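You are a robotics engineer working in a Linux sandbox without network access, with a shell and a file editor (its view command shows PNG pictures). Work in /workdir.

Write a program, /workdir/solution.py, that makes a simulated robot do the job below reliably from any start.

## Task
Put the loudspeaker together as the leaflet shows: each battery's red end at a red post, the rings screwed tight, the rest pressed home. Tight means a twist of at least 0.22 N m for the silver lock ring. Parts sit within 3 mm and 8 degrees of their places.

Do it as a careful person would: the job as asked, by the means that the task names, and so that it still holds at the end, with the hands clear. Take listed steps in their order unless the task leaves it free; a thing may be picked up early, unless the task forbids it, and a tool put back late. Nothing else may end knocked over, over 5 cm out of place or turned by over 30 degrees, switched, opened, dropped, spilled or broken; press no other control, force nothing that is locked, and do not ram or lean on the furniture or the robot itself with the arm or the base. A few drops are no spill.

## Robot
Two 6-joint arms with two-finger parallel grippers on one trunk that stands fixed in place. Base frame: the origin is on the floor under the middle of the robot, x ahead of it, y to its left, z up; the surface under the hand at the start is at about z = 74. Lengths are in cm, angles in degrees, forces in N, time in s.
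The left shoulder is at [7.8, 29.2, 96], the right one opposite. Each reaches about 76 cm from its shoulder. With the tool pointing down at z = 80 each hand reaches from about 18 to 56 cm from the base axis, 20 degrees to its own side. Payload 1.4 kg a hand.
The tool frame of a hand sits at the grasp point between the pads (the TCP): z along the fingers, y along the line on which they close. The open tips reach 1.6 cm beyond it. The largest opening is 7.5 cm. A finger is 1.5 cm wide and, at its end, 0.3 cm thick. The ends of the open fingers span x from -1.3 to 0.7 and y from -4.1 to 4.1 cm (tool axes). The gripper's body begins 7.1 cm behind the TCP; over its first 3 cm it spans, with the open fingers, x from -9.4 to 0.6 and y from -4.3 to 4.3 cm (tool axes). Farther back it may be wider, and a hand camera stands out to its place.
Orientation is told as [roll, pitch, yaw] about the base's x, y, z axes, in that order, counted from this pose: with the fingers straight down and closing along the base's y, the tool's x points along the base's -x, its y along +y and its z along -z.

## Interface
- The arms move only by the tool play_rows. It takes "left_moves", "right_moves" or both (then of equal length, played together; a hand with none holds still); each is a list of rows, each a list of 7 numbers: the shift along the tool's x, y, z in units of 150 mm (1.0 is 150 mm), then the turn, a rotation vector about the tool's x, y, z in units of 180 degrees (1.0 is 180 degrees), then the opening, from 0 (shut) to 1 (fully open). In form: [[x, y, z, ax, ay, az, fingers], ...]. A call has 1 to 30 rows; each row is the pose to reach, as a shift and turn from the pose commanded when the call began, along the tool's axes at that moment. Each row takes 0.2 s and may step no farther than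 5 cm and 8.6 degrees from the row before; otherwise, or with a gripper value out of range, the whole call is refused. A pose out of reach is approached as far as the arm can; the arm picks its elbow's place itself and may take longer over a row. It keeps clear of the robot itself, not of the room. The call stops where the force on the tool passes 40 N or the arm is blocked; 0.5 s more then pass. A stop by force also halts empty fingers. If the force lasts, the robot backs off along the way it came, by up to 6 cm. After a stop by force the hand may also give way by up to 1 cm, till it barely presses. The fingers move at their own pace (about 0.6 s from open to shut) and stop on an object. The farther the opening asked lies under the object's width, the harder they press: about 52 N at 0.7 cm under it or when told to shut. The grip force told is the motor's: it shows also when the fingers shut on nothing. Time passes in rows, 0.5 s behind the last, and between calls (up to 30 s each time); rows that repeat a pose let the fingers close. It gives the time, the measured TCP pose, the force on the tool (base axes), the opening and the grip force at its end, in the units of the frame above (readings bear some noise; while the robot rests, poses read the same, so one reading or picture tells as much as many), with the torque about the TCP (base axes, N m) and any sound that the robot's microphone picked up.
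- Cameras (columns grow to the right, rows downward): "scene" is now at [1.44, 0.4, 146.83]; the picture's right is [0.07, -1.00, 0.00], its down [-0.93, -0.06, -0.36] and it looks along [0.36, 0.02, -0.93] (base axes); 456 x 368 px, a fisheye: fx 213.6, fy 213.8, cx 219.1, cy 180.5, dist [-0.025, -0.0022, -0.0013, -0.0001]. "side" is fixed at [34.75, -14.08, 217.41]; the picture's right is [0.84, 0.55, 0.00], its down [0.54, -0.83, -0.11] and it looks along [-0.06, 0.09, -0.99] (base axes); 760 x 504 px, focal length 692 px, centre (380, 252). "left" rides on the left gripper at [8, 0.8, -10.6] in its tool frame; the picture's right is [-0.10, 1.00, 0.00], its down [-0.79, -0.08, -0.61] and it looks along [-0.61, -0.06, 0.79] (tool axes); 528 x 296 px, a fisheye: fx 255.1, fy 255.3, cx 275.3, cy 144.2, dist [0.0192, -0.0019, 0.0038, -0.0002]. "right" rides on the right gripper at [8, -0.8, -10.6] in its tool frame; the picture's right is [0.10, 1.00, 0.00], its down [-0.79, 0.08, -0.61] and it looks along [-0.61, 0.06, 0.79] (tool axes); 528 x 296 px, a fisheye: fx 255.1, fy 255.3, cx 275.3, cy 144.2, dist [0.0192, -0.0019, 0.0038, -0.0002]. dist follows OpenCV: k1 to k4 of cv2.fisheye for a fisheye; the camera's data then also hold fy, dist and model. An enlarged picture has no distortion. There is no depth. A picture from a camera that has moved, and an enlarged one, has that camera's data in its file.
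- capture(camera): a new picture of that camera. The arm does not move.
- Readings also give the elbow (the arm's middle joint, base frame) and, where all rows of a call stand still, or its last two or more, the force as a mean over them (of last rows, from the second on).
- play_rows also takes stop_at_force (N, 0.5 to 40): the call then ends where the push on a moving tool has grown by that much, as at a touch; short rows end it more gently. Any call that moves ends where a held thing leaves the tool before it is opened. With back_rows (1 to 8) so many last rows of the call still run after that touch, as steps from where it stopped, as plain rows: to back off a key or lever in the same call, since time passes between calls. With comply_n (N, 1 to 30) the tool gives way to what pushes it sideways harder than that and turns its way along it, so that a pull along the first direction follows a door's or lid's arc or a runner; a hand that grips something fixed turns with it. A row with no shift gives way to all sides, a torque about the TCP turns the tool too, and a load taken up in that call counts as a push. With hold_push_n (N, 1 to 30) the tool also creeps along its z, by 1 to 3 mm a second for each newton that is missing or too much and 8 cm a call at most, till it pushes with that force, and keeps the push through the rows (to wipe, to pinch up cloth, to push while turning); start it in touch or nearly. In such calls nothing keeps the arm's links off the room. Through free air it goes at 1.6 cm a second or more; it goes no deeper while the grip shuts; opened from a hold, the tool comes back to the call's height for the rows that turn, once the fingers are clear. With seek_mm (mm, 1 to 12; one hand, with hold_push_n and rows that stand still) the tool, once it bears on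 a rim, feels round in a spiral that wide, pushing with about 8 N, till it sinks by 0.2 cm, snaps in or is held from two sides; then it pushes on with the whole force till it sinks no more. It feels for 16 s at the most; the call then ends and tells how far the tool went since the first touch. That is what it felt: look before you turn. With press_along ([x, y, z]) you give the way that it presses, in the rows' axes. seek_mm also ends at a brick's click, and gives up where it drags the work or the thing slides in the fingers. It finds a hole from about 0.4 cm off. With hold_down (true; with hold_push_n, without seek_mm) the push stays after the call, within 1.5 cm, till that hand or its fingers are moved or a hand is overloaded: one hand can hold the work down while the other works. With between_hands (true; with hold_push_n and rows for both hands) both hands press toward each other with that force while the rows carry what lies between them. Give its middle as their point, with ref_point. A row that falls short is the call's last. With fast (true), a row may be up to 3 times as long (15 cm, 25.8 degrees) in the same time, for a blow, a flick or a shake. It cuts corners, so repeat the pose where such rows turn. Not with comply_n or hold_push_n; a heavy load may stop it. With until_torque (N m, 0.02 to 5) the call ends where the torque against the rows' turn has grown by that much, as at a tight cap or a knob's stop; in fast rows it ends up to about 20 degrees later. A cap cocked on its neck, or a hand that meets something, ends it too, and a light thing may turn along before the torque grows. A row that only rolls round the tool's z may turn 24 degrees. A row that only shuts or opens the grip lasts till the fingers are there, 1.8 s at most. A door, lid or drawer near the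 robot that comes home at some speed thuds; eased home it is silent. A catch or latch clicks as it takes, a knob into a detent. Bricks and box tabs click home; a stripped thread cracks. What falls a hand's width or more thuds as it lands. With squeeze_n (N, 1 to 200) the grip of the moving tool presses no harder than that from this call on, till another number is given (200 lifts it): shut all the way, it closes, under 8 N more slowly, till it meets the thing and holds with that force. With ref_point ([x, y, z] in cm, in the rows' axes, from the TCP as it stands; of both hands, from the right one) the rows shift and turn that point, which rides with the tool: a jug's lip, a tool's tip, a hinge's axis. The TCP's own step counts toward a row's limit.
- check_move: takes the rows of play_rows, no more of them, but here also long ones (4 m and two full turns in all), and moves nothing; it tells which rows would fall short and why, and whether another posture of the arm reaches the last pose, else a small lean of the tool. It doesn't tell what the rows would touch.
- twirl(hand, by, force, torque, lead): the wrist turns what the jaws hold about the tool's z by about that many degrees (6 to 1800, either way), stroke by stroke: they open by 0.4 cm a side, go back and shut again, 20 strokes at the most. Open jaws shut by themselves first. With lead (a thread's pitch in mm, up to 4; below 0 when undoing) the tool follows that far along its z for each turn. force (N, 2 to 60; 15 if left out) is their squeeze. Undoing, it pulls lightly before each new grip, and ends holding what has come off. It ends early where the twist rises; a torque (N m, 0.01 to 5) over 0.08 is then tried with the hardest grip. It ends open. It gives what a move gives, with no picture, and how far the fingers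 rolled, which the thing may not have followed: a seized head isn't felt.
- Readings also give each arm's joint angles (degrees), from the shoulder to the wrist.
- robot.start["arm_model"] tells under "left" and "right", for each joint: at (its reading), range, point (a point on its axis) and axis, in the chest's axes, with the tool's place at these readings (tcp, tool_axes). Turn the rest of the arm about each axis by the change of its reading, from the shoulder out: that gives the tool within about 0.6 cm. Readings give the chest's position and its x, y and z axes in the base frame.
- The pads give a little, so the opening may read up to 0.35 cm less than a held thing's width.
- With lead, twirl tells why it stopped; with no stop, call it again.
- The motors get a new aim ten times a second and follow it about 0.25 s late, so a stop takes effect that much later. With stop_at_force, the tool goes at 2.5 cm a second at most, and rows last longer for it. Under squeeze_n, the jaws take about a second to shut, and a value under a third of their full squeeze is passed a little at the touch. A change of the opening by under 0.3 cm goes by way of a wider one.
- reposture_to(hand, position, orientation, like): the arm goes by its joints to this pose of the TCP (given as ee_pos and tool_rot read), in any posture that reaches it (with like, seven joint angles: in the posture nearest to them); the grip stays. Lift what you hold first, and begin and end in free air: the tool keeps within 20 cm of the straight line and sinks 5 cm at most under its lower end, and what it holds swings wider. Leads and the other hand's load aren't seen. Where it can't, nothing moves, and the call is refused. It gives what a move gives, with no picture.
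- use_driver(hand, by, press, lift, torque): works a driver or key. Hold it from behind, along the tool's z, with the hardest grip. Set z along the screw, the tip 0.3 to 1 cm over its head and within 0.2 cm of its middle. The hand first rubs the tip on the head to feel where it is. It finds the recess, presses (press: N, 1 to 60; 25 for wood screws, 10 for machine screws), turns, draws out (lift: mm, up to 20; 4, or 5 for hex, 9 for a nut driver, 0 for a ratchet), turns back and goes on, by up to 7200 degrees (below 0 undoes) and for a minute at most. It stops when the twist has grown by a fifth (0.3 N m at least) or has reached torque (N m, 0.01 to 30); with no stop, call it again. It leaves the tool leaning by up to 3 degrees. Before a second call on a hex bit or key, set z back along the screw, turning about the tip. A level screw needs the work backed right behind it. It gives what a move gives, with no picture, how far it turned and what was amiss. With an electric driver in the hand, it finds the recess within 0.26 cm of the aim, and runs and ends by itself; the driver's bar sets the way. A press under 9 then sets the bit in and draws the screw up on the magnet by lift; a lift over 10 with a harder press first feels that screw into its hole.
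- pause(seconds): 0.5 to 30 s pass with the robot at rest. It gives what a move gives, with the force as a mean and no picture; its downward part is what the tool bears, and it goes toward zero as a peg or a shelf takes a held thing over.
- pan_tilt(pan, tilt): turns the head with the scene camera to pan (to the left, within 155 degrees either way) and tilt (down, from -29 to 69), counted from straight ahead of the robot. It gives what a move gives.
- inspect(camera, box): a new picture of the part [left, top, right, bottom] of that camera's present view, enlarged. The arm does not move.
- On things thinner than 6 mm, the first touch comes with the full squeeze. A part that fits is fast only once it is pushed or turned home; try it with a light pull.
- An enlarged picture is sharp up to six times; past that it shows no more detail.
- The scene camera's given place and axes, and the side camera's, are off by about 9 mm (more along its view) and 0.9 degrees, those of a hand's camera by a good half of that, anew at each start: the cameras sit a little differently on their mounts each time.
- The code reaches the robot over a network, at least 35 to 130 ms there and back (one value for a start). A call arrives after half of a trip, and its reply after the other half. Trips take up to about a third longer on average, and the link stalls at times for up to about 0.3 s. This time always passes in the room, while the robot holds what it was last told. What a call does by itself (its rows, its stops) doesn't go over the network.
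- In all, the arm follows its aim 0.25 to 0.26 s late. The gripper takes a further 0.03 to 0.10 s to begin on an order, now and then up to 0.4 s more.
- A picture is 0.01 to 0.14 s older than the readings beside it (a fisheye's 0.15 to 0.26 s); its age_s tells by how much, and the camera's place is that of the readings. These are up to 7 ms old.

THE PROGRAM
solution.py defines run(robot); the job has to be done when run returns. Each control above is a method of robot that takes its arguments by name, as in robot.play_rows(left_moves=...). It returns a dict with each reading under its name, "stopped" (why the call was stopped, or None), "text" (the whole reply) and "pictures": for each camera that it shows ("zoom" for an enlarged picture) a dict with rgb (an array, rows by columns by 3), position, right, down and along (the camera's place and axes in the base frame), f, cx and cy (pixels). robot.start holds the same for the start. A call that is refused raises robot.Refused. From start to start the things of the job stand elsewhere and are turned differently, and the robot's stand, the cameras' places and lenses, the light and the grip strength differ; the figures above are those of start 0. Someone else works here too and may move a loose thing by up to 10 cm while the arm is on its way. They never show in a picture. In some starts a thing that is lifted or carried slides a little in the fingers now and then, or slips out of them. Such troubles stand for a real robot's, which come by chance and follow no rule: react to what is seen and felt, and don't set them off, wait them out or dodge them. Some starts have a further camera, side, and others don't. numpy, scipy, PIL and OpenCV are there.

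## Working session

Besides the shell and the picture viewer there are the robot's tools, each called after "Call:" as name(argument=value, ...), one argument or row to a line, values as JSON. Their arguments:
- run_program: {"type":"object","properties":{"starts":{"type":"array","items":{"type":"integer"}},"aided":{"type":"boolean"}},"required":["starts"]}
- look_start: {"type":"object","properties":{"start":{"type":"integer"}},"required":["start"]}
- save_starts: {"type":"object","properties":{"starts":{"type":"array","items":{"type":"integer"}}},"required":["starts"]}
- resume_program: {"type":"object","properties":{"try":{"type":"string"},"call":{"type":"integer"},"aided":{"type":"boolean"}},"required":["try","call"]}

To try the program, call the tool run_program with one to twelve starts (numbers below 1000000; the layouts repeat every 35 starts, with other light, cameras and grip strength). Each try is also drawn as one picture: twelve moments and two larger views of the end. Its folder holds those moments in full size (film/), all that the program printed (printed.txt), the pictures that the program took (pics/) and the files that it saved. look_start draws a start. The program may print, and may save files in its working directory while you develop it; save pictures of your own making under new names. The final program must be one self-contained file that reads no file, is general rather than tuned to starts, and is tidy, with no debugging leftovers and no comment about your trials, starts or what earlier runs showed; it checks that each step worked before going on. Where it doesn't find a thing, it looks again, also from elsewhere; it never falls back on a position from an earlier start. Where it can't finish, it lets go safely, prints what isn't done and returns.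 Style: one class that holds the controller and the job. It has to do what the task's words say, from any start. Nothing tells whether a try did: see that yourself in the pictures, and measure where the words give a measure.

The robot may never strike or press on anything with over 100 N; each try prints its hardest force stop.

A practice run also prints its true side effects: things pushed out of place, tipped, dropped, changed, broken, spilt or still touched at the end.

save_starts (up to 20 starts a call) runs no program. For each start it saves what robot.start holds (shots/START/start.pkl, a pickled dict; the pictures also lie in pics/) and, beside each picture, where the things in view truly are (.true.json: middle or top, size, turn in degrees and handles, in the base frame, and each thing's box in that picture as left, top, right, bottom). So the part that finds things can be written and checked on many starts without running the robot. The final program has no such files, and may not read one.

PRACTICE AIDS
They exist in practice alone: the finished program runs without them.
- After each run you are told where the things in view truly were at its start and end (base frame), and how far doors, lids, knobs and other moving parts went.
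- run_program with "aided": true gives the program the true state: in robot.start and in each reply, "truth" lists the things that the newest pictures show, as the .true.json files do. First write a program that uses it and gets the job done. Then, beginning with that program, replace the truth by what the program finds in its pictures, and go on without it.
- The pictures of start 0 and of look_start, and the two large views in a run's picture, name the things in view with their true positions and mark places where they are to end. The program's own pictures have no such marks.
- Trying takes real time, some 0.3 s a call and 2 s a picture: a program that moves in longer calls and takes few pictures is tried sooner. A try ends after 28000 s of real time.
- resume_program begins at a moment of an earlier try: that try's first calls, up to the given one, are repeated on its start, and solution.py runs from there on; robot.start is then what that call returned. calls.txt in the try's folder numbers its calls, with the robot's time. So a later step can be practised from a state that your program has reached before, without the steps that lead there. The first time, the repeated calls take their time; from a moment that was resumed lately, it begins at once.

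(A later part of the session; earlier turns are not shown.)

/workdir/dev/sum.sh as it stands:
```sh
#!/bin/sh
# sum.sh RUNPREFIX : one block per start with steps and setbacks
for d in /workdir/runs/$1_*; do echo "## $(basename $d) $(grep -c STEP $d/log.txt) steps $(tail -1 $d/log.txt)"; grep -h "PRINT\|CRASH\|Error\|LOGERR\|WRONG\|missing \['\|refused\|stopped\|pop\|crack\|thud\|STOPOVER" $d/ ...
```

Call:
run_program(
  starts=[32,33,34,55,70,71,72,73,74,77,81,82],
)

```text
start 32: the program ran to its end; ended at 2171 s after 1274 calls; force stops 0; side effects: none; picture: runs/024_start32/film.png
truly, at the start (base frame, cm): blue circuit board middle [44.4, -4.8, 77.9], turned -90.0 degrees; woofer middle [38.8, 26.3, 75.3], turned 47.0 degrees; woofer middle [54.0, -29.3, 76.4], turned 143.0 degrees; purple battery middle [38.9, 4.1, 74.9], turned 89.0 degrees; purple battery middle [38.7, -14.7, 74.9], turned -70.0 degrees; teal baffle middle [52.7, -4.8, 76.1], turned -90.0 degrees; silver lock ring middle [48.1, 19.7, 76.0], turned -174.0 degrees; round grille middle [40.8, 12.5, 75.6], turned 172.0 degrees; copper tweeter middle [57.1, 24.6, 76.0], turned 77.0 degrees; orange bumper middle [62.0, 13.3, 76.7], turned -44.0 degrees; silver lock ring middle [55.8, -39.1, 74.9], turned -165.0 degrees; round grille middle [37.1, -36.6, 74.5], turned 158.0 degrees; copper tweeter middle [46.7, -13.4, 76.0], turned -102.0 degrees; orange bumper middle [70.9, -9.0, 76.4], turned -73.0 degrees; white bass tube middle [46.1, 28.5, 75.1], turned 120.0 degrees; yellow knob middle [39.3, -25.4, 74.7], turned 167.0 degrees
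truly, at the end (base frame, cm): blue circuit board middle [62.2, -4.7, 77.9], turned -90.0 degrees; woofer middle [62.2, 2.4, 78.9], turned 83.0 degrees; woofer middle [62.2, -11.9, 78.9], turned 80.0 degrees; purple battery middle [62.2, -11.4, 76.4], turned -89.0 degrees; purple battery middle [62.2, 1.8, 76.5], turned -90.0 degrees; teal baffle middle [62.2, -4.8, 78.5], turned -90.0 degrees; silver lock ring middle [62.2, 2.3, 79.8], turned -166.0 degrees; round grille middle [62.2, 2.3, 81.0], turned -146.0 degrees; copper tweeter middle [62.2, -7.5, 78.7], turned 36.0 degrees; orange bumper middle [62.2, 6.6, 77.1], turned -90.0 degrees; silver lock ring middle [62.2, -11.9, 79.8], turned -179.0 degrees; round grille middle [62.2, -11.9, 81.0], turned 117.0 degrees; copper tweeter middle [62.2, -2.0, 78.8], turned -147.0 degrees; orange bumper middle [62.2, -16.2, 77.1], turned -90.0 degrees; white bass tube middle [63.6, -4.8, 78.4], turned 160.0 degrees; yellow knob middle [60.8, -4.7, 79.5], turned -153.0 degrees

start 33: the program ran to its end; ended at 1466 s after 835 calls; force stops 0; side effects: none; picture: runs/024_start33/film.png
truly, at the start (base frame, cm): blue circuit board middle [29.4, 0.2, 77.9], turned -90.0 degrees; woofer middle [48.1, 27.8, 76.4], turned -70.0 degrees; woofer middle [57.8, -26.2, 75.7], turned -83.0 degrees; purple battery middle [23.1, 6.1, 74.9], turned 56.0 degrees; purple battery middle [21.7, -4.0, 74.9], turned -85.0 degrees; teal baffle middle [37.7, 0.2, 76.1], turned -90.0 degrees; silver lock ring middle [40.2, 30.8, 75.9], turned 112.0 degrees; round grille middle [27.4, 33.8, 74.5], turned 165.0 degrees; copper tweeter middle [24.7, 18.9, 75.1], turned -84.0 degrees; orange bumper middle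 [52.6, 9.8, 76.7], turned -176.0 degrees; silver lock ring middle [42.2, -24.5, 76.0], turned 178.0 degrees; round grille middle [22.6, -11.5, 74.5], turned -167.0 degrees; copper tweeter middle [40.2, -32.2, 74.9], turned -59.0 degrees; orange bumper middle [24.2, -24.3, 76.3], turned -72.0 degrees; white bass tube middle [29.7, 25.7, 76.2], turned 40.0 degrees; yellow knob middle [54.5, 3.7, 75.8], turned -41.0 degrees
truly, at the end (base frame, cm): blue circuit board middle [47.2, 0.2, 77.9], turned -90.0 degrees; woofer middle [47.2, 7.3, 78.9], turned 22.0 degrees; woofer middle [47.2, -6.9, 78.9], turned -67.0 degrees; purple battery middle [47.2, -6.4, 76.5], turned -91.0 degrees; purple battery middle [47.2, 6.8, 76.4], turned -91.0 degrees; teal baffle middle [47.2, 0.2, 78.5], turned -90.0 degrees; silver lock ring middle [47.2, 7.3, 79.8], turned 62.0 degrees; round grille middle [47.2, 7.3, 81.0], turned -112.0 degrees; copper tweeter middle [47.2, -2.5, 78.7], turned 13.0 degrees; orange bumper middle [47.2, 11.6, 77.1], turned 90.0 degrees; silver lock ring middle [47.2, -6.9, 79.8], turned 87.0 degrees; round grille middle [47.2, -6.9, 81.0], turned -46.0 degrees; copper tweeter middle [47.2, 3.0, 78.7], turned 31.0 degrees; orange bumper middle [47.2, -11.2, 77.1], turned -90.0 degrees; white bass tube middle [48.6, 0.2, 78.4], turned -81.0 degrees; yellow knob middle [45.8, 0.2, 79.5], turned -10.0 degrees

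start 34: the program ran to its end; ended at 1480 s after 886 calls; force stops 0; side effects: none; picture: runs/024_start34/film.png
truly, at the start (base frame, cm): blue circuit board middle [39.4, -4.8, 77.9], turned -90.0 degrees; woofer middle [62.8, 11.5, 76.4], turned 90.0 degrees; woofer middle [33.8, -15.9, 75.3], turned 59.0 degrees; purple battery middle [33.2, 2.7, 75.5], turned 4.0 degrees; purple battery middle [40.8, -19.3, 76.0], turned 67.0 degrees; teal baffle middle [47.7, -4.8, 76.1], turned -90.0 degrees; silver lock ring middle [50.5, 23.3, 76.0], turned -6.0 degrees; round grille middle [40.5, 15.1, 75.6], turned -30.0 degrees; copper tweeter middle [69.1, 21.8, 74.9], turned -90.0 degrees; orange bumper middle [42.7, 28.6, 75.6], turned 93.0 degrees; silver lock ring middle [64.5, -31.9, 76.0], turned 91.0 degrees; round grille middle [34.5, -26.7, 75.2], turned 11.0 degrees; copper tweeter middle [67.9, -20.6, 74.9], turned -177.0 degrees; orange bumper middle [47.7, -30.5, 76.7], turned -9.0 degrees; white bass tube middle [62.9, 18.1, 76.2], turned -54.0 degrees; yellow knob middle [49.2, -38.8, 74.7], turned -103.0 degrees
truly, at the end (base frame, cm): blue circuit board middle [57.2, -4.8, 77.9], turned -89.0 degrees; woofer middle [57.2, 2.3, 78.9], turned 81.0 degrees; woofer middle [57.2, -11.8, 78.9], turned -12.0 degrees; purple battery middle [57.2, 1.9, 76.4], turned -90.0 degrees; purple battery middle [57.2, -11.3, 76.4], turned -89.0 degrees; teal baffle middle [57.2, -4.7, 78.5], turned -90.0 degrees; silver lock ring middle [57.2, 2.4, 79.8], turned -42.0 degrees; round grille middle [57.2, 2.4, 81.0], turned -112.0 degrees; copper tweeter middle [57.2, -7.5, 78.8], turned -160.0 degrees; orange bumper middle [57.2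, 6.7, 77.1], turned 91.0 degrees; silver lock ring middle [57.2, -11.8, 79.8], turned 60.0 degrees; round grille middle [57.2, -11.8, 81.0], turned 147.0 degrees; copper tweeter middle [57.2, -2.0, 78.7], turned -138.0 degrees; orange bumper middle [57.2, -16.1, 77.1], turned 90.0 degrees; white bass tube middle [58.6, -4.7, 78.4], turned -75.0 degrees; yellow knob middle [55.8, -4.8, 79.5], turned -94.0 degrees

start 55: the program ran to its end; ended at 1954 s after 950 calls; force stops 0; side effects: none; picture: runs/024_start55/film.png
truly, at the start (base frame, cm): blue circuit board middle [24.4, 10.2, 77.9], turned -90.0 degrees; woofer middle [30.0, 38.6, 76.4], turned -162.0 degrees; woofer middle [18.0, 17.3, 75.3], turned 50.0 degrees; purple battery middle [23.2, 25.0, 76.0], turned -165.0 degrees; purple battery middle [23.8, -2.2, 76.0], turned -178.0 degrees; teal baffle middle [34.1, 8.1, 76.1], turned -92.0 degrees; silver lock ring middle [52.9, 36.0, 74.9], turned 78.0 degrees; round grille middle [30.2, 48.7, 74.5], turned -78.0 degrees; copper tweeter middle [53.7, 16.2, 74.9], turned -9.0 degrees; orange bumper middle [45.2, 33.4, 76.7], turned 32.0 degrees; silver lock ring middle [32.3, -18.0, 76.0], turned -29.0 degrees; round grille middle [23.4, -18.4, 75.6], turned 106.0 degrees; copper tweeter middle [52.0, -11.0, 74.9], turned 148.0 degrees; orange bumper middle [41.0, -7.5, 76.7], turned 165.0 degrees; white bass tube middle [51.3, 27.3, 75.1], turned -52.0 degrees; yellow knob middle [32.0, -7.2, 75.8], turned 10.0 degrees
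truly, at the end (base frame, cm): blue circuit board middle [42.2, 10.2, 77.9], turned -90.0 degrees; woofer middle [42.2, 17.3, 78.9], turned 98.0 degrees; woofer middle [42.1, 3.1, 78.9], turned 164.0 degrees; purple battery middle [42.2, 16.8, 76.4], turned -91.0 degrees; purple battery middle [42.2, 3.6, 76.4], turned -89.0 degrees; teal baffle middle [42.2, 10.2, 78.5], turned -90.0 degrees; silver lock ring middle [42.2, 17.3, 79.8], turned 102.0 degrees; round grille middle [42.2, 3.1, 81.0], turned -135.0 degrees; copper tweeter middle [42.2, 7.5, 78.7], turned 138.0 degrees; orange bumper middle [42.2, -1.2, 77.1], turned -90.0 degrees; silver lock ring middle [42.2, 3.1, 79.8], turned 37.0 degrees; round grille middle [42.2, 17.3, 81.0], turned -45.0 degrees; copper tweeter middle [42.2, 13.0, 78.7], turned -164.0 degrees; orange bumper middle [42.2, 21.6, 77.1], turned -90.0 degrees; white bass tube middle [43.6, 10.2, 78.4], turned 26.0 degrees; yellow knob middle [40.8, 10.3, 79.5], turned 60.0 degrees

start 70: the program ran to its end; ended at 1429 s after 863 calls; force stops 0; side effects: none; picture: runs/024_start70/film.png
truly, at the start (base frame, cm): blue circuit board middle [29.4, 5.2, 77.9], turned -90.0 degrees; woofer middle [26.1, 33.0, 76.4], turned 120.0 degrees; woofer middle [40.7, -12.3, 76.4], turned -90.0 degrees; purple battery middle [24.1, 20.5, 75.6], turned 24.0 degrees; purple battery middle [23.7, -6.2, 75.6], turned -32.0 degrees; teal baffle middle [37.7, 5.2, 76.1], turned -90.0 degrees; silver lock ring middle [38.0, 39.1, 74.9], turned 52.0 degrees; round grille middle [26.9, 24.9, 75.6], turned -71.0 degrees; copper tweeter middle [50.8, 28.6, 76.0], turned -28.0 degrees; orange bumper middle [44.2, 25.5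, 76.7], turned 35.0 degrees; silver lock ring middle [50.0, -13.8, 76.0], turned -109.0 degrees; round grille middle [32.7, -30.7, 74.5], turned -115.0 degrees; copper tweeter middle [24.7, -25.2, 75.0], turned 134.0 degrees; orange bumper middle [32.5, -20.9, 76.7], turned 120.0 degrees; white bass tube middle [56.2, 30.1, 75.1], turned 127.0 degrees; yellow knob middle [34.5, -9.7, 75.8], turned 74.0 degrees
truly, at the end (base frame, cm): blue circuit board middle [47.1, 5.2, 77.9], turned -90.0 degrees; woofer middle [47.1, 12.3, 78.9], turned 62.0 degrees; woofer middle [47.2, -1.9, 78.9], turned 179.0 degrees; purple battery middle [47.2, 11.8, 76.4], turned -89.0 degrees; purple battery middle [47.2, -1.4, 76.4], turned -88.0 degrees; teal baffle middle [47.2, 5.2, 78.5], turned -90.0 degrees; silver lock ring middle [47.1, 12.3, 79.8], turned 9.0 degrees; round grille middle [47.1, 12.3, 81.0], turned -157.0 degrees; copper tweeter middle [47.2, 7.9, 78.7], turned -48.0 degrees; orange bumper middle [47.2, 16.6, 77.1], turned 90.0 degrees; silver lock ring middle [47.2, -1.9, 79.8], turned 136.0 degrees; round grille middle [47.2, -1.9, 81.0], turned -152.0 degrees; copper tweeter middle [47.2, 2.4, 78.7], turned -38.0 degrees; orange bumper middle [47.2, -6.2, 77.1], turned -90.0 degrees; white bass tube middle [48.6, 5.2, 78.4], turned 147.0 degrees; yellow knob middle [45.7, 5.2, 79.5], turned 124.0 degrees

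start 71: the program ran to its end; ended at 2361 s after 1125 calls; force stops 0; side effects: none; picture: runs/024_start71/film.png
truly, at the start (base frame, cm): blue circuit board middle [39.4, 0.2, 77.9], turned -90.0 degrees; woofer middle [32.2, 10.6, 75.3], turned 110.0 degrees; woofer middle [42.8, -22.5, 76.4], turned -156.0 degrees; purple battery middle [39.4, 8.7, 76.0], turned -90.0 degrees; purple battery middle [33.5, -8.3, 75.5], turned 19.0 degrees; teal baffle middle [47.7, 0.2, 76.1], turned -90.0 degrees; silver lock ring middle [49.2, 27.9, 76.0], turned 123.0 degrees; round grille middle [40.8, 17.9, 75.6], turned 162.0 degrees; copper tweeter middle [32.1, 28.3, 74.9], turned -115.0 degrees; orange bumper middle [67.2, -11.7, 75.6], turned 160.0 degrees; silver lock ring middle [45.4, -34.8, 74.9], turned -68.0 degrees; round grille middle [35.3, -15.4, 75.5], turned 172.0 degrees; copper tweeter middle [66.3, -3.6, 74.9], turned 98.0 degrees; orange bumper middle [61.8, -21.8, 76.7], turned 25.0 degrees; white bass tube middle [69.6, -2.6, 74.9], turned -4.0 degrees; yellow knob middle [53.0, -34.0, 74.7], turned -173.0 degrees
truly, at the end (base frame, cm): blue circuit board middle [57.2, 0.2, 77.9], turned -90.0 degrees; woofer middle [57.2, 7.3, 78.9], turned 42.0 degrees; woofer middle [57.2, -6.9, 78.9], turned 133.0 degrees; purple battery middle [57.3, 6.8, 76.5], turned -90.0 degrees; purple battery middle [57.3, -6.4, 76.4], turned -89.0 degrees; teal baffle middle [57.3, 0.2, 78.5], turned -90.0 degrees; silver lock ring middle [57.3, 7.3, 79.8], turned 101.0 degrees; round grille middle [57.3, 7.3, 81.0], turned -135.0 degrees; copper tweeter middle [57.3, -2.6, 78.7], turned -38.0 degrees; orange bumper middle [49.4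, -17.9, 76.7], turned 120.0 degrees; silver lock ring middle [57.3, -6.9, 79.8], turned -152.0 degrees; round grille middle [57.3, -6.9, 81.0], turned 78.0 degrees; copper tweeter middle [57.2, 3.0, 78.7], turned 123.0 degrees; orange bumper middle [61.8, -21.8, 76.7], turned 25.0 degrees; white bass tube middle [69.6, -2.6, 74.9], turned -4.0 degrees; yellow knob middle [53.0, -34.0, 74.7], turned -173.0 degrees

start 72: the program ran to its end; ended at 1395 s after 877 calls; force stops 0; side effects: none; picture: runs/024_start72/film.png
truly, at the start (base frame, cm): blue circuit board middle [39.4, 5.2, 77.9], turned -90.0 degrees; woofer middle [49.8, 30.7, 76.4], turned 135.0 degrees; woofer middle [31.9, -22.4, 75.7], turned -74.0 degrees; purple battery middle [39.0, 17.8, 76.0], turned 170.0 degrees; purple battery middle [35.9, -0.3, 76.0], turned 176.0 degrees; teal baffle middle [47.7, 5.2, 76.1], turned -90.0 degrees; silver lock ring middle [60.4, 31.3, 76.0], turned -163.0 degrees; round grille middle [35.2, 37.1, 75.1], turned 39.0 degrees; copper tweeter middle [40.0, 29.6, 76.0], turned 105.0 degrees; orange bumper middle [57.6, 21.7, 76.7], turned -123.0 degrees; silver lock ring middle [51.0, -28.8, 74.9], turned -174.0 degrees; round grille middle [41.9, -27.3, 74.5], turned 73.0 degrees; copper tweeter middle [34.2, -10.5, 74.9], turned -164.0 degrees; orange bumper middle [53.5, -10.8, 76.7], turned 50.0 degrees; white bass tube middle [49.2, 36.8, 75.1], turned -12.0 degrees; yellow knob middle [36.1, -5.5, 75.8], turned -20.0 degrees
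truly, at the end (base frame, cm): blue circuit board middle [57.2, 5.3, 77.9], turned -90.0 degrees; woofer middle [57.2, 12.3, 78.9], turned 175.0 degrees; woofer middle [57.2, -1.9, 78.9], turned 120.0 degrees; purple battery middle [57.2, 11.8, 76.5], turned -90.0 degrees; purple battery middle [57.2, -1.4, 76.4], turned -90.0 degrees; teal baffle middle [57.2, 5.2, 78.5], turned -90.0 degrees; silver lock ring middle [57.2, 12.3, 79.8], turned 118.0 degrees; round grille middle [57.2, 12.3, 81.0], turned -20.0 degrees; copper tweeter middle [57.2, 2.5, 78.7], turned 116.0 degrees; orange bumper middle [57.2, 16.6, 77.1], turned 90.0 degrees; silver lock ring middle [57.2, -1.9, 79.8], turned -179.0 degrees; round grille middle [57.2, -1.9, 81.0], turned 32.0 degrees; copper tweeter middle [57.2, 8.0, 78.7], turned -74.0 degrees; orange bumper middle [57.2, -6.2, 77.1], turned 90.0 degrees; white bass tube middle [58.6, 5.2, 78.4], turned -114.0 degrees; yellow knob middle [55.8, 5.3, 79.5], turned 90.0 degrees

start 73: the program ran to its end; ended at 1771 s after 868 calls; force stops 0; side effects: none; picture: runs/024_start73/film.png
truly, at the start (base frame, cm): blue circuit board middle [44.4, 0.2, 77.9], turned -90.0 degrees; woofer middle [51.9, 18.1, 76.4], turned -171.0 degrees; woofer middle [60.2, -26.0, 76.4], turned -169.0 degrees; purple battery middle [44.1, 12.3, 76.0], turned -13.0 degrees; purple battery middle [43.8, -15.1, 76.0], turned -56.0 degrees; teal baffle middle [53.1, -1.9, 76.1], turned -85.0 degrees; silver lock ring middle [50.9, 30.6, 76.0], turned 163.0 degrees; round grille middle [41.6, 28.7, 75.4], turned 124.0 degrees; copper tweeter middle [72.7, 28.2, 74.9], turned -159.0 degrees; orange bumper middle [38.5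, 19.5, 75.4], turned -180.0 degrees; silver lock ring middle [70.8, -25.0, 75.8], turned -77.0 degrees; round grille middle [39.9, -28.2, 75.2], turned -40.0 degrees; copper tweeter middle [38.5, -9.4, 74.9], turned -154.0 degrees; orange bumper middle [69.5, -8.6, 76.7], turned 138.0 degrees; white bass tube middle [69.0, 8.0, 76.2], turned 127.0 degrees; yellow knob middle [38.5, -15.5, 74.7], turned 115.0 degrees
truly, at the end (base frame, cm): blue circuit board middle [62.3, 0.2, 77.9], turned -90.0 degrees; woofer middle [62.3, 7.3, 78.9], turned -120.0 degrees; woofer middle [62.3, -7.0, 78.9], turned -114.0 degrees; purple battery middle [62.3, 6.8, 76.4], turned -90.0 degrees; purple battery middle [62.3, -6.4, 76.4], turned -88.0 degrees; teal baffle middle [62.3, 0.2, 78.5], turned -90.0 degrees; silver lock ring middle [62.3, 7.3, 79.8], turned 33.0 degrees; round grille middle [62.3, 7.3, 81.0], turned 16.0 degrees; copper tweeter middle [73.5, 29.5, 74.9], turned 84.0 degrees; orange bumper middle [38.3, 19.5, 75.4], turned -180.0 degrees; silver lock ring middle [62.2, -6.9, 79.8], turned -91.0 degrees; round grille middle [62.2, -6.9, 81.0], turned -58.0 degrees; copper tweeter middle [62.3, 3.0, 78.7], turned -54.0 degrees; orange bumper middle [69.5, -8.6, 76.7], turned 138.0 degrees; white bass tube middle [43.4, -21.6, 76.2], turned 107.0 degrees; yellow knob middle [38.5, -15.5, 74.7], turned 115.0 degrees

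start 74: the program ran to its end; ended at 1624 s after 931 calls; force stops 0; side effects: none; picture: runs/024_start74/film.png
truly, at the start (base frame, cm): blue circuit board middle [39.4, 0.2, 77.9], turned -90.0 degrees; woofer middle [45.6, 17.7, 76.4], turned 134.0 degrees; woofer middle [66.8, -24.8, 75.3], turned 97.0 degrees; purple battery middle [31.2, 17.0, 74.9], turned 90.0 degrees; purple battery middle [39.4, -8.3, 76.0], turned -90.0 degrees; teal baffle middle [47.7, 0.2, 76.1], turned -90.0 degrees; silver lock ring middle [50.7, 26.2, 76.0], turned -90.0 degrees; round grille middle [31.4, 31.6, 74.5], turned -103.0 degrees; copper tweeter middle [43.4, 34.0, 74.9], turned -44.0 degrees; orange bumper middle [59.2, 24.9, 76.7], turned -150.0 degrees; silver lock ring middle [50.7, -25.8, 76.0], turned -90.0 degrees; round grille middle [36.7, -30.0, 75.2], turned 168.0 degrees; copper tweeter middle [56.6, -24.9, 76.0], turned 179.0 degrees; orange bumper middle [66.4, -13.1, 76.3], turned -117.0 degrees; white bass tube middle [37.3, 7.7, 76.2], turned 51.0 degrees; yellow knob middle [31.4, -8.8, 74.7], turned -30.0 degrees
truly, at the end (base frame, cm): blue circuit board middle [57.2, 0.3, 77.9], turned -91.0 degrees; woofer middle [57.2, 7.4, 78.9], turned 135.0 degrees; woofer middle [57.2, -6.9, 78.9], turned -176.0 degrees; purple battery middle [57.2, 6.9, 76.4], turned -91.0 degrees; purple battery middle [57.2, -6.3, 76.4], turned -90.0 degrees; teal baffle middle [57.2, 0.3, 78.5], turned -90.0 degrees; silver lock ring middle [57.2, 7.4, 79.8], turned -95.0 degrees; round grille middle [57.2, 7.4, 81.0], turned -63.0 degrees; copper tweeter middle [57.3, -2.5, 78.7], turned -44.0 degrees; orange bumper middle [57.3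, 11.7, 77.1], turned 90.0 degrees; silver lock ring middle [57.3, -6.8, 79.8], turned -56.0 degrees; round grille middle [57.3, -6.8, 81.0], turned -83.0 degrees; copper tweeter middle [57.2, 3.0, 78.7], turned -140.0 degrees; orange bumper middle [57.2, -11.1, 77.1], turned -90.0 degrees; white bass tube middle [58.6, 0.3, 78.4], turned 3.0 degrees; yellow knob middle [55.8, 0.3, 79.5], turned 11.0 degrees

start 77: the program ran to its end; ended at 1941 s after 1138 calls; force stops 0; side effects: none; picture: runs/024_start77/film.png
truly, at the start (base frame, cm): blue circuit board middle [24.4, 0.2, 77.9], turned -90.0 degrees; woofer middle [28.8, 35.1, 75.3], turned -29.0 degrees; woofer middle [53.1, -14.6, 75.7], turned 68.0 degrees; purple battery middle [24.5, 13.8, 76.0], turned 151.0 degrees; purple battery middle [24.4, -8.3, 76.0], turned -90.0 degrees; teal baffle middle [32.7, 0.2, 76.1], turned -90.0 degrees; silver lock ring middle [35.7, 26.2, 76.0], turned -90.0 degrees; round grille middle [19.9, 24.0, 75.3], turned -120.0 degrees; copper tweeter middle [27.9, 22.9, 76.0], turned 6.0 degrees; orange bumper middle [49.2, -7.2, 76.7], turned 36.0 degrees; silver lock ring middle [33.0, -28.0, 76.0], turned -123.0 degrees; round grille middle [19.8, -20.4, 75.3], turned 135.0 degrees; copper tweeter middle [28.1, -14.4, 76.0], turned 38.0 degrees; orange bumper middle [23.1, -28.3, 76.7], turned 110.0 degrees; white bass tube middle [41.9, 20.0, 76.2], turned -45.0 degrees; yellow knob middle [37.1, -14.7, 75.8], turned -162.0 degrees
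truly, at the end (base frame, cm): blue circuit board middle [42.2, 0.3, 77.9], turned -91.0 degrees; woofer middle [42.2, 7.3, 78.9], turned -98.0 degrees; woofer middle [42.2, -6.9, 78.9], turned -150.0 degrees; purple battery middle [42.2, -6.4, 76.4], turned -90.0 degrees; purple battery middle [42.2, 6.8, 76.4], turned -90.0 degrees; teal baffle middle [42.2, 0.2, 78.5], turned -90.0 degrees; silver lock ring middle [42.2, 7.3, 79.8], turned -21.0 degrees; round grille middle [42.2, 7.3, 81.0], turned 113.0 degrees; copper tweeter middle [42.2, 3.0, 78.7], turned -49.0 degrees; orange bumper middle [42.2, -11.2, 77.1], turned 90.0 degrees; silver lock ring middle [42.2, -6.9, 79.8], turned -134.0 degrees; round grille middle [42.2, -6.9, 81.0], turned -60.0 degrees; copper tweeter middle [42.2, -2.5, 78.7], turned 40.0 degrees; orange bumper middle [42.2, 11.6, 77.1], turned 90.0 degrees; white bass tube middle [43.6, 0.2, 78.4], turned 76.0 degrees; yellow knob middle [40.8, 0.3, 79.5], turned -151.0 degrees

start 81: the program ran to its end; ended at 1637 s after 960 calls; force stops 0; side effects: none; picture: runs/024_start81/film.png
truly, at the start (base frame, cm): blue circuit board middle [39.4, 0.2, 77.9], turned -90.0 degrees; woofer middle [32.5, 8.1, 75.3], turned -19.0 degrees; woofer middle [37.8, -26.5, 76.4], turned -109.0 degrees; purple battery middle [48.3, 15.3, 76.0], turned -95.0 degrees; purple battery middle [39.4, -8.3, 76.0], turned -90.0 degrees; teal baffle middle [47.7, 0.2, 76.1], turned -90.0 degrees; silver lock ring middle [55.3, 24.8, 76.0], turned 139.0 degrees; round grille middle [65.4, 5.8, 75.4], turned 147.0 degrees; copper tweeter middle [40.4, 16.5, 76.0], turned -162.0 degrees; orange bumper middle [47.7, 33.2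, 75.6], turned 71.0 degrees; silver lock ring middle [64.6, -21.6, 76.0], turned -82.0 degrees; round grille middle [32.1, -15.2, 74.5], turned -2.0 degrees; copper tweeter middle [48.6, -33.3, 74.9], turned 24.0 degrees; orange bumper middle [64.6, -7.0, 76.7], turned 156.0 degrees; white bass tube middle [38.2, 28.3, 76.2], turned 93.0 degrees; yellow knob middle [54.3, -28.2, 75.8], turned 140.0 degrees
truly, at the end (base frame, cm): blue circuit board middle [57.2, 0.2, 77.9], turned -89.0 degrees; woofer middle [57.1, 7.4, 78.9], turned 10.0 degrees; woofer middle [57.1, -6.8, 78.9], turned -130.0 degrees; purple battery middle [57.2, 6.8, 76.4], turned -90.0 degrees; purple battery middle [57.2, -6.4, 76.4], turned -90.0 degrees; teal baffle middle [57.2, 0.2, 78.5], turned -90.0 degrees; silver lock ring middle [57.2, 7.3, 79.8], turned -170.0 degrees; round grille middle [57.2, -6.9, 81.0], turned 155.0 degrees; copper tweeter middle [57.2, -2.5, 78.7], turned -152.0 degrees; orange bumper middle [57.2, 11.6, 77.1], turned -90.0 degrees; silver lock ring middle [57.2, -6.9, 79.8], turned -113.0 degrees; round grille middle [57.2, 7.3, 81.0], turned 32.0 degrees; copper tweeter middle [57.2, 3.0, 78.7], turned 166.0 degrees; orange bumper middle [57.2, -11.2, 77.1], turned -90.0 degrees; white bass tube middle [58.6, 0.2, 78.4], turned 143.0 degrees; yellow knob middle [55.8, 0.2, 79.5], turned -158.0 degrees

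start 82: the program ran to its end; ended at 2000 s after 1310 calls; force stops 0; side effects: none; picture: runs/024_start82/film.png
truly, at the start (base frame, cm): blue circuit board middle [29.4, 5.2, 77.9], turned -90.0 degrees; woofer middle [23.6, 22.7, 75.3], turned 138.0 degrees; woofer middle [54.4, 3.6, 76.4], turned 167.0 degrees; purple battery middle [23.2, 12.6, 74.9], turned -76.0 degrees; purple battery middle [21.8, -3.4, 74.9], turned -143.0 degrees; teal baffle middle [37.7, 5.2, 76.1], turned -90.0 degrees; silver lock ring middle [39.6, 32.8, 76.0], turned -143.0 degrees; round grille middle [25.1, 31.9, 75.4], turned -164.0 degrees; copper tweeter middle [29.1, 39.2, 74.9], turned -24.0 degrees; orange bumper middle [52.2, 28.0, 76.7], turned 39.0 degrees; silver lock ring middle [33.4, -22.6, 76.0], turned 9.0 degrees; round grille middle [24.9, -18.5, 75.3], turned -130.0 degrees; copper tweeter middle [26.3, -24.6, 76.0], turned -100.0 degrees; orange bumper middle [38.4, -9.5, 76.7], turned -16.0 degrees; white bass tube middle [57.4, 20.3, 74.9], turned -90.0 degrees; yellow knob middle [57.2, -9.3, 74.7], turned -47.0 degrees
truly, at the end (base frame, cm): blue circuit board middle [47.2, 5.2, 77.9], turned -90.0 degrees; woofer middle [47.2, -1.9, 78.9], turned -166.0 degrees; woofer middle [47.2, 12.3, 78.9], turned 175.0 degrees; purple battery middle [47.2, -1.4, 76.4], turned -90.0 degrees; purple battery middle [47.2, 11.8, 76.4], turned -91.0 degrees; teal baffle middle [47.2, 5.2, 78.5], turned -90.0 degrees; silver lock ring middle [47.2, 12.3, 79.8], turned -176.0 degrees; round grille middle [47.2, -1.9, 81.0], turned -5.0 degrees; copper tweeter middle [47.2, 8.0, 78.7], turned 177.0 degrees; orange bumper middle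 [47.2, 16.6, 77.1], turned 90.0 degrees; silver lock ring middle [47.2, -1.9, 79.8], turned -66.0 degrees; round grille middle [47.2, 12.3, 81.0], turned -63.0 degrees; copper tweeter middle [47.2, 2.5, 78.7], turned -110.0 degrees; orange bumper middle [47.2, -6.2, 77.1], turned 89.0 degrees; white bass tube middle [48.6, 5.2, 78.4], turned -145.0 degrees; yellow knob middle [45.8, 5.3, 79.5], turned -46.0 degrees
```

```bash
cd /workdir; ls; wc -l src/*; sh dev/sum.sh 024 2>&1 | tail -80
```

```text
__pycache__
dev
dumptruth.py
kin0.py
mk.sh
pics
runs
shots
solution.py
src
start0
tile.py
v.png
v2.png
   267 src/10_geometry.py
   210 src/20_vision.py
    89 src/25_gripper.py
   148 src/28_arm.py
   137 src/30_parts.py
   266 src/35_planning.py
   316 src/40_survey.py
   451 src/50_controller.py
   175 src/55_survey.py
   489 src/60_handling.py
   198 src/70_job.py
  2746 total
[278] choose right cost 30.9 w 6.5 STOPOVER from [-23.2 8.9 -0.2] tilt 89 pick lean 12 roll 1 yaw -1 place lea
[499]  the baffle cannot be lined up.
[1077]  the tube is not where it was.
[1274] PRINT The loudspeaker is assembled.
## 024_start33 16 steps [835 1466s] END real 3807 cpu 221
[30] choose left cost 23.1 w 1.8 STOPOVER ROUGH from [-25.6 -4.2 -0.2] tilt 89 pick lean 5 roll -24 yaw -82 pl
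[275] choose right cost 31.8 w 4.7 STOPOVER from [10.7 -26.5 0.6] tilt 56 pick lean 22 roll -0 yaw -4 place le
[594] choose left cost 18.3 w 2.0 STOPOVER ROUGH from [-22.6 18.7 -0.] tilt 73 pick lean -0 roll -8 yaw -90 pl
[600] choose left cost 40.4 w 2.3 STOPOVER from [-22.5 19. 0.1] tilt 72 pick lean -24 roll 1 yaw -2 place lean
[757] choose right cost 23.4 w 1.6 STOPOVER from [-23.1 -24.5 1.2] tilt 16 pick lean -3 roll -6 yaw 18 place l
[835] PRINT The loudspeaker is assembled.
## 024_start34 16 steps [886 1480s] END real 4071 cpu 155
[104]  !! stopped in row 25 (right hand): the held thing left the tool; the commanded pose is now the measured
[104]  the arm was stopped.
[886] PRINT The loudspeaker is assembled.
## 024_start55 16 steps [950 1954s] END real 5130 cpu 623
[254]  the woofer is not where it was.
[262] choose left cost 33.8 w 4.7 STOPOVER from [-3.3 42.9 1.9] tilt 62 pick lean 40 roll 3 yaw 1 place lean 4
[264]  the woofer is not where it was.
[272] choose left cost 38.7 w 4.7 STOPOVER from [-3.3 45.2 1.9] tilt 62 pick lean 45 roll -4 yaw -3 place lean
[274]  the woofer is not where it was.
[283] search_bench missing ['woofer'] 
[283] search_bench missing ['ring'] 
[283] choose right cost 43.4 w 2.5 STOPOVER from [-18.8 -28.5 1.5] tilt 174 pick lean -32 roll -5 yaw -32 plac
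## 024_start70 16 steps [863 1429s] END real 4100 cpu 150
[82]  the battery is not where it was.
[522]  !! heard: pop
[579] choose right cost 18.7 w 2.0 STOPOVER ROUGH from [-22.6 -30.5 -0.1] tilt 67 pick lean 25 roll 7 yaw 93 p
[592]  the tweeter does not sit in the fingers as it should.
[863] PRINT The loudspeaker is assembled.
## 024_start71 13 steps [1125 2361s] END real 5704 cpu 696
[81]  the tube is not where it was.
[88] search_bench missing ['tube'] 
[88] search_bench missing ['tube'] 
[105]  the grip on the tube missed.
[216]  the case is not recognised.
[364]  the case is not recognised.
[885] choose left cost 44.1 w 2.3 STOPOVER from [-25.3 28.1 -0.1] tilt 179 pick lean -17 roll 0 yaw 80 place l
[967] choose right cost 32.4 w 2.0 STOPOVER from [1.6 -11.4 1.4] tilt 85 pick lean 48 roll -10 yaw 91 place le
## 024_start72 16 steps [877 1395s] END real 3862 cpu 113
[341]  the woofer does not sit right.
[349]  the woofer does not sit right.
[608]  !! heard: pop
[877] PRINT The loudspeaker is assembled.
## 024_start73 12 steps [868 1771s] END real 4722 cpu 470
[279]  the woofer is not where it was.
[447]  the grip on the ring missed.
[490] choose right cost 32.9 w 5.6 STOPOVER from [8.4 -25.2 0.8] tilt 22 pick lean 50 roll -3 yaw -11 place le
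[721]  the grip on the tweeter missed.
[730]  the tweeter cannot be gripped as it lies.
[734]  the tweeter cannot be gripped as it lies.
[738] search_bench missing ['tweeter'] 
[738] search_bench missing ['tweeter'] 
## 024_start74 16 steps [931 1624s] END real 4316 cpu 206
[109]  the grip on the battery missed.
[134]  the case is not recognised.
[314]  the grip on the woofer missed.
[369]  the woofer cannot be lined up.
[397]  the woofer is not where it was.
[931] PRINT The loudspeaker is assembled.
## 024_start77 16 steps [1138 1940s] END real 5470 cpu 211
[153]  the battery does not go in.
[397] choose right cost 27.4 w 4.7 STOPOVER from [11. -14.9 0.6] tilt 58 pick lean 14 roll -0 yaw 6 place lean
[688]  the grip on the grille missed.
[699] choose right cost 33.0 w 4.0 STOPOVER ROUGH from [-23.4 -24.2 0.1] tilt 30 pick lean -20 roll -15 yaw 16
[701] choose right cost 3.3 w 1.6 STOPOVER from [-19.1 -28.5 1.6] tilt 1 pick lean -12 roll -1 yaw 21 place Fa
[1138] PRINT The loudspeaker is assembled.
## 024_start81 16 steps [960 1637s] END real 4419 cpu 201
[867]  the grip on the bumper missed.
[876] choose right cost 20.1 w 5.8 STOPOVER ROUGH from [9.8 -8. 0.3] tilt 67 pick lean 35 roll 13 yaw -1 place
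[890]  the grip on the bumper missed.
[899] choose right cost 53.0 w 3.2 STOPOVER from [10.8 -6.1 -0.3] tilt 90 pick lean 53 roll -0 yaw 63 place le
[901] choose right cost 25.1 w 3.4 STOPOVER ROUGH from [11.1 -6. -0.3] tilt 90 pick lean 50 roll 0 yaw 60 plac
[960] PRINT The loudspeaker is assembled.
## 024_start82 16 steps [1310 2000s] END real 5663 cpu 243
[319]  the arm was stopped.
[827] choose left cost 37.6 w 2.0 STOPOVER from [10.2 15.1 -0.2] tilt 80 pick lean 28 roll -0 yaw 1 place lean
[885]  the tube is not where it was.
[1140]  the bumper does not go in.
[1310] PRINT The loudspeaker is assembled.
```

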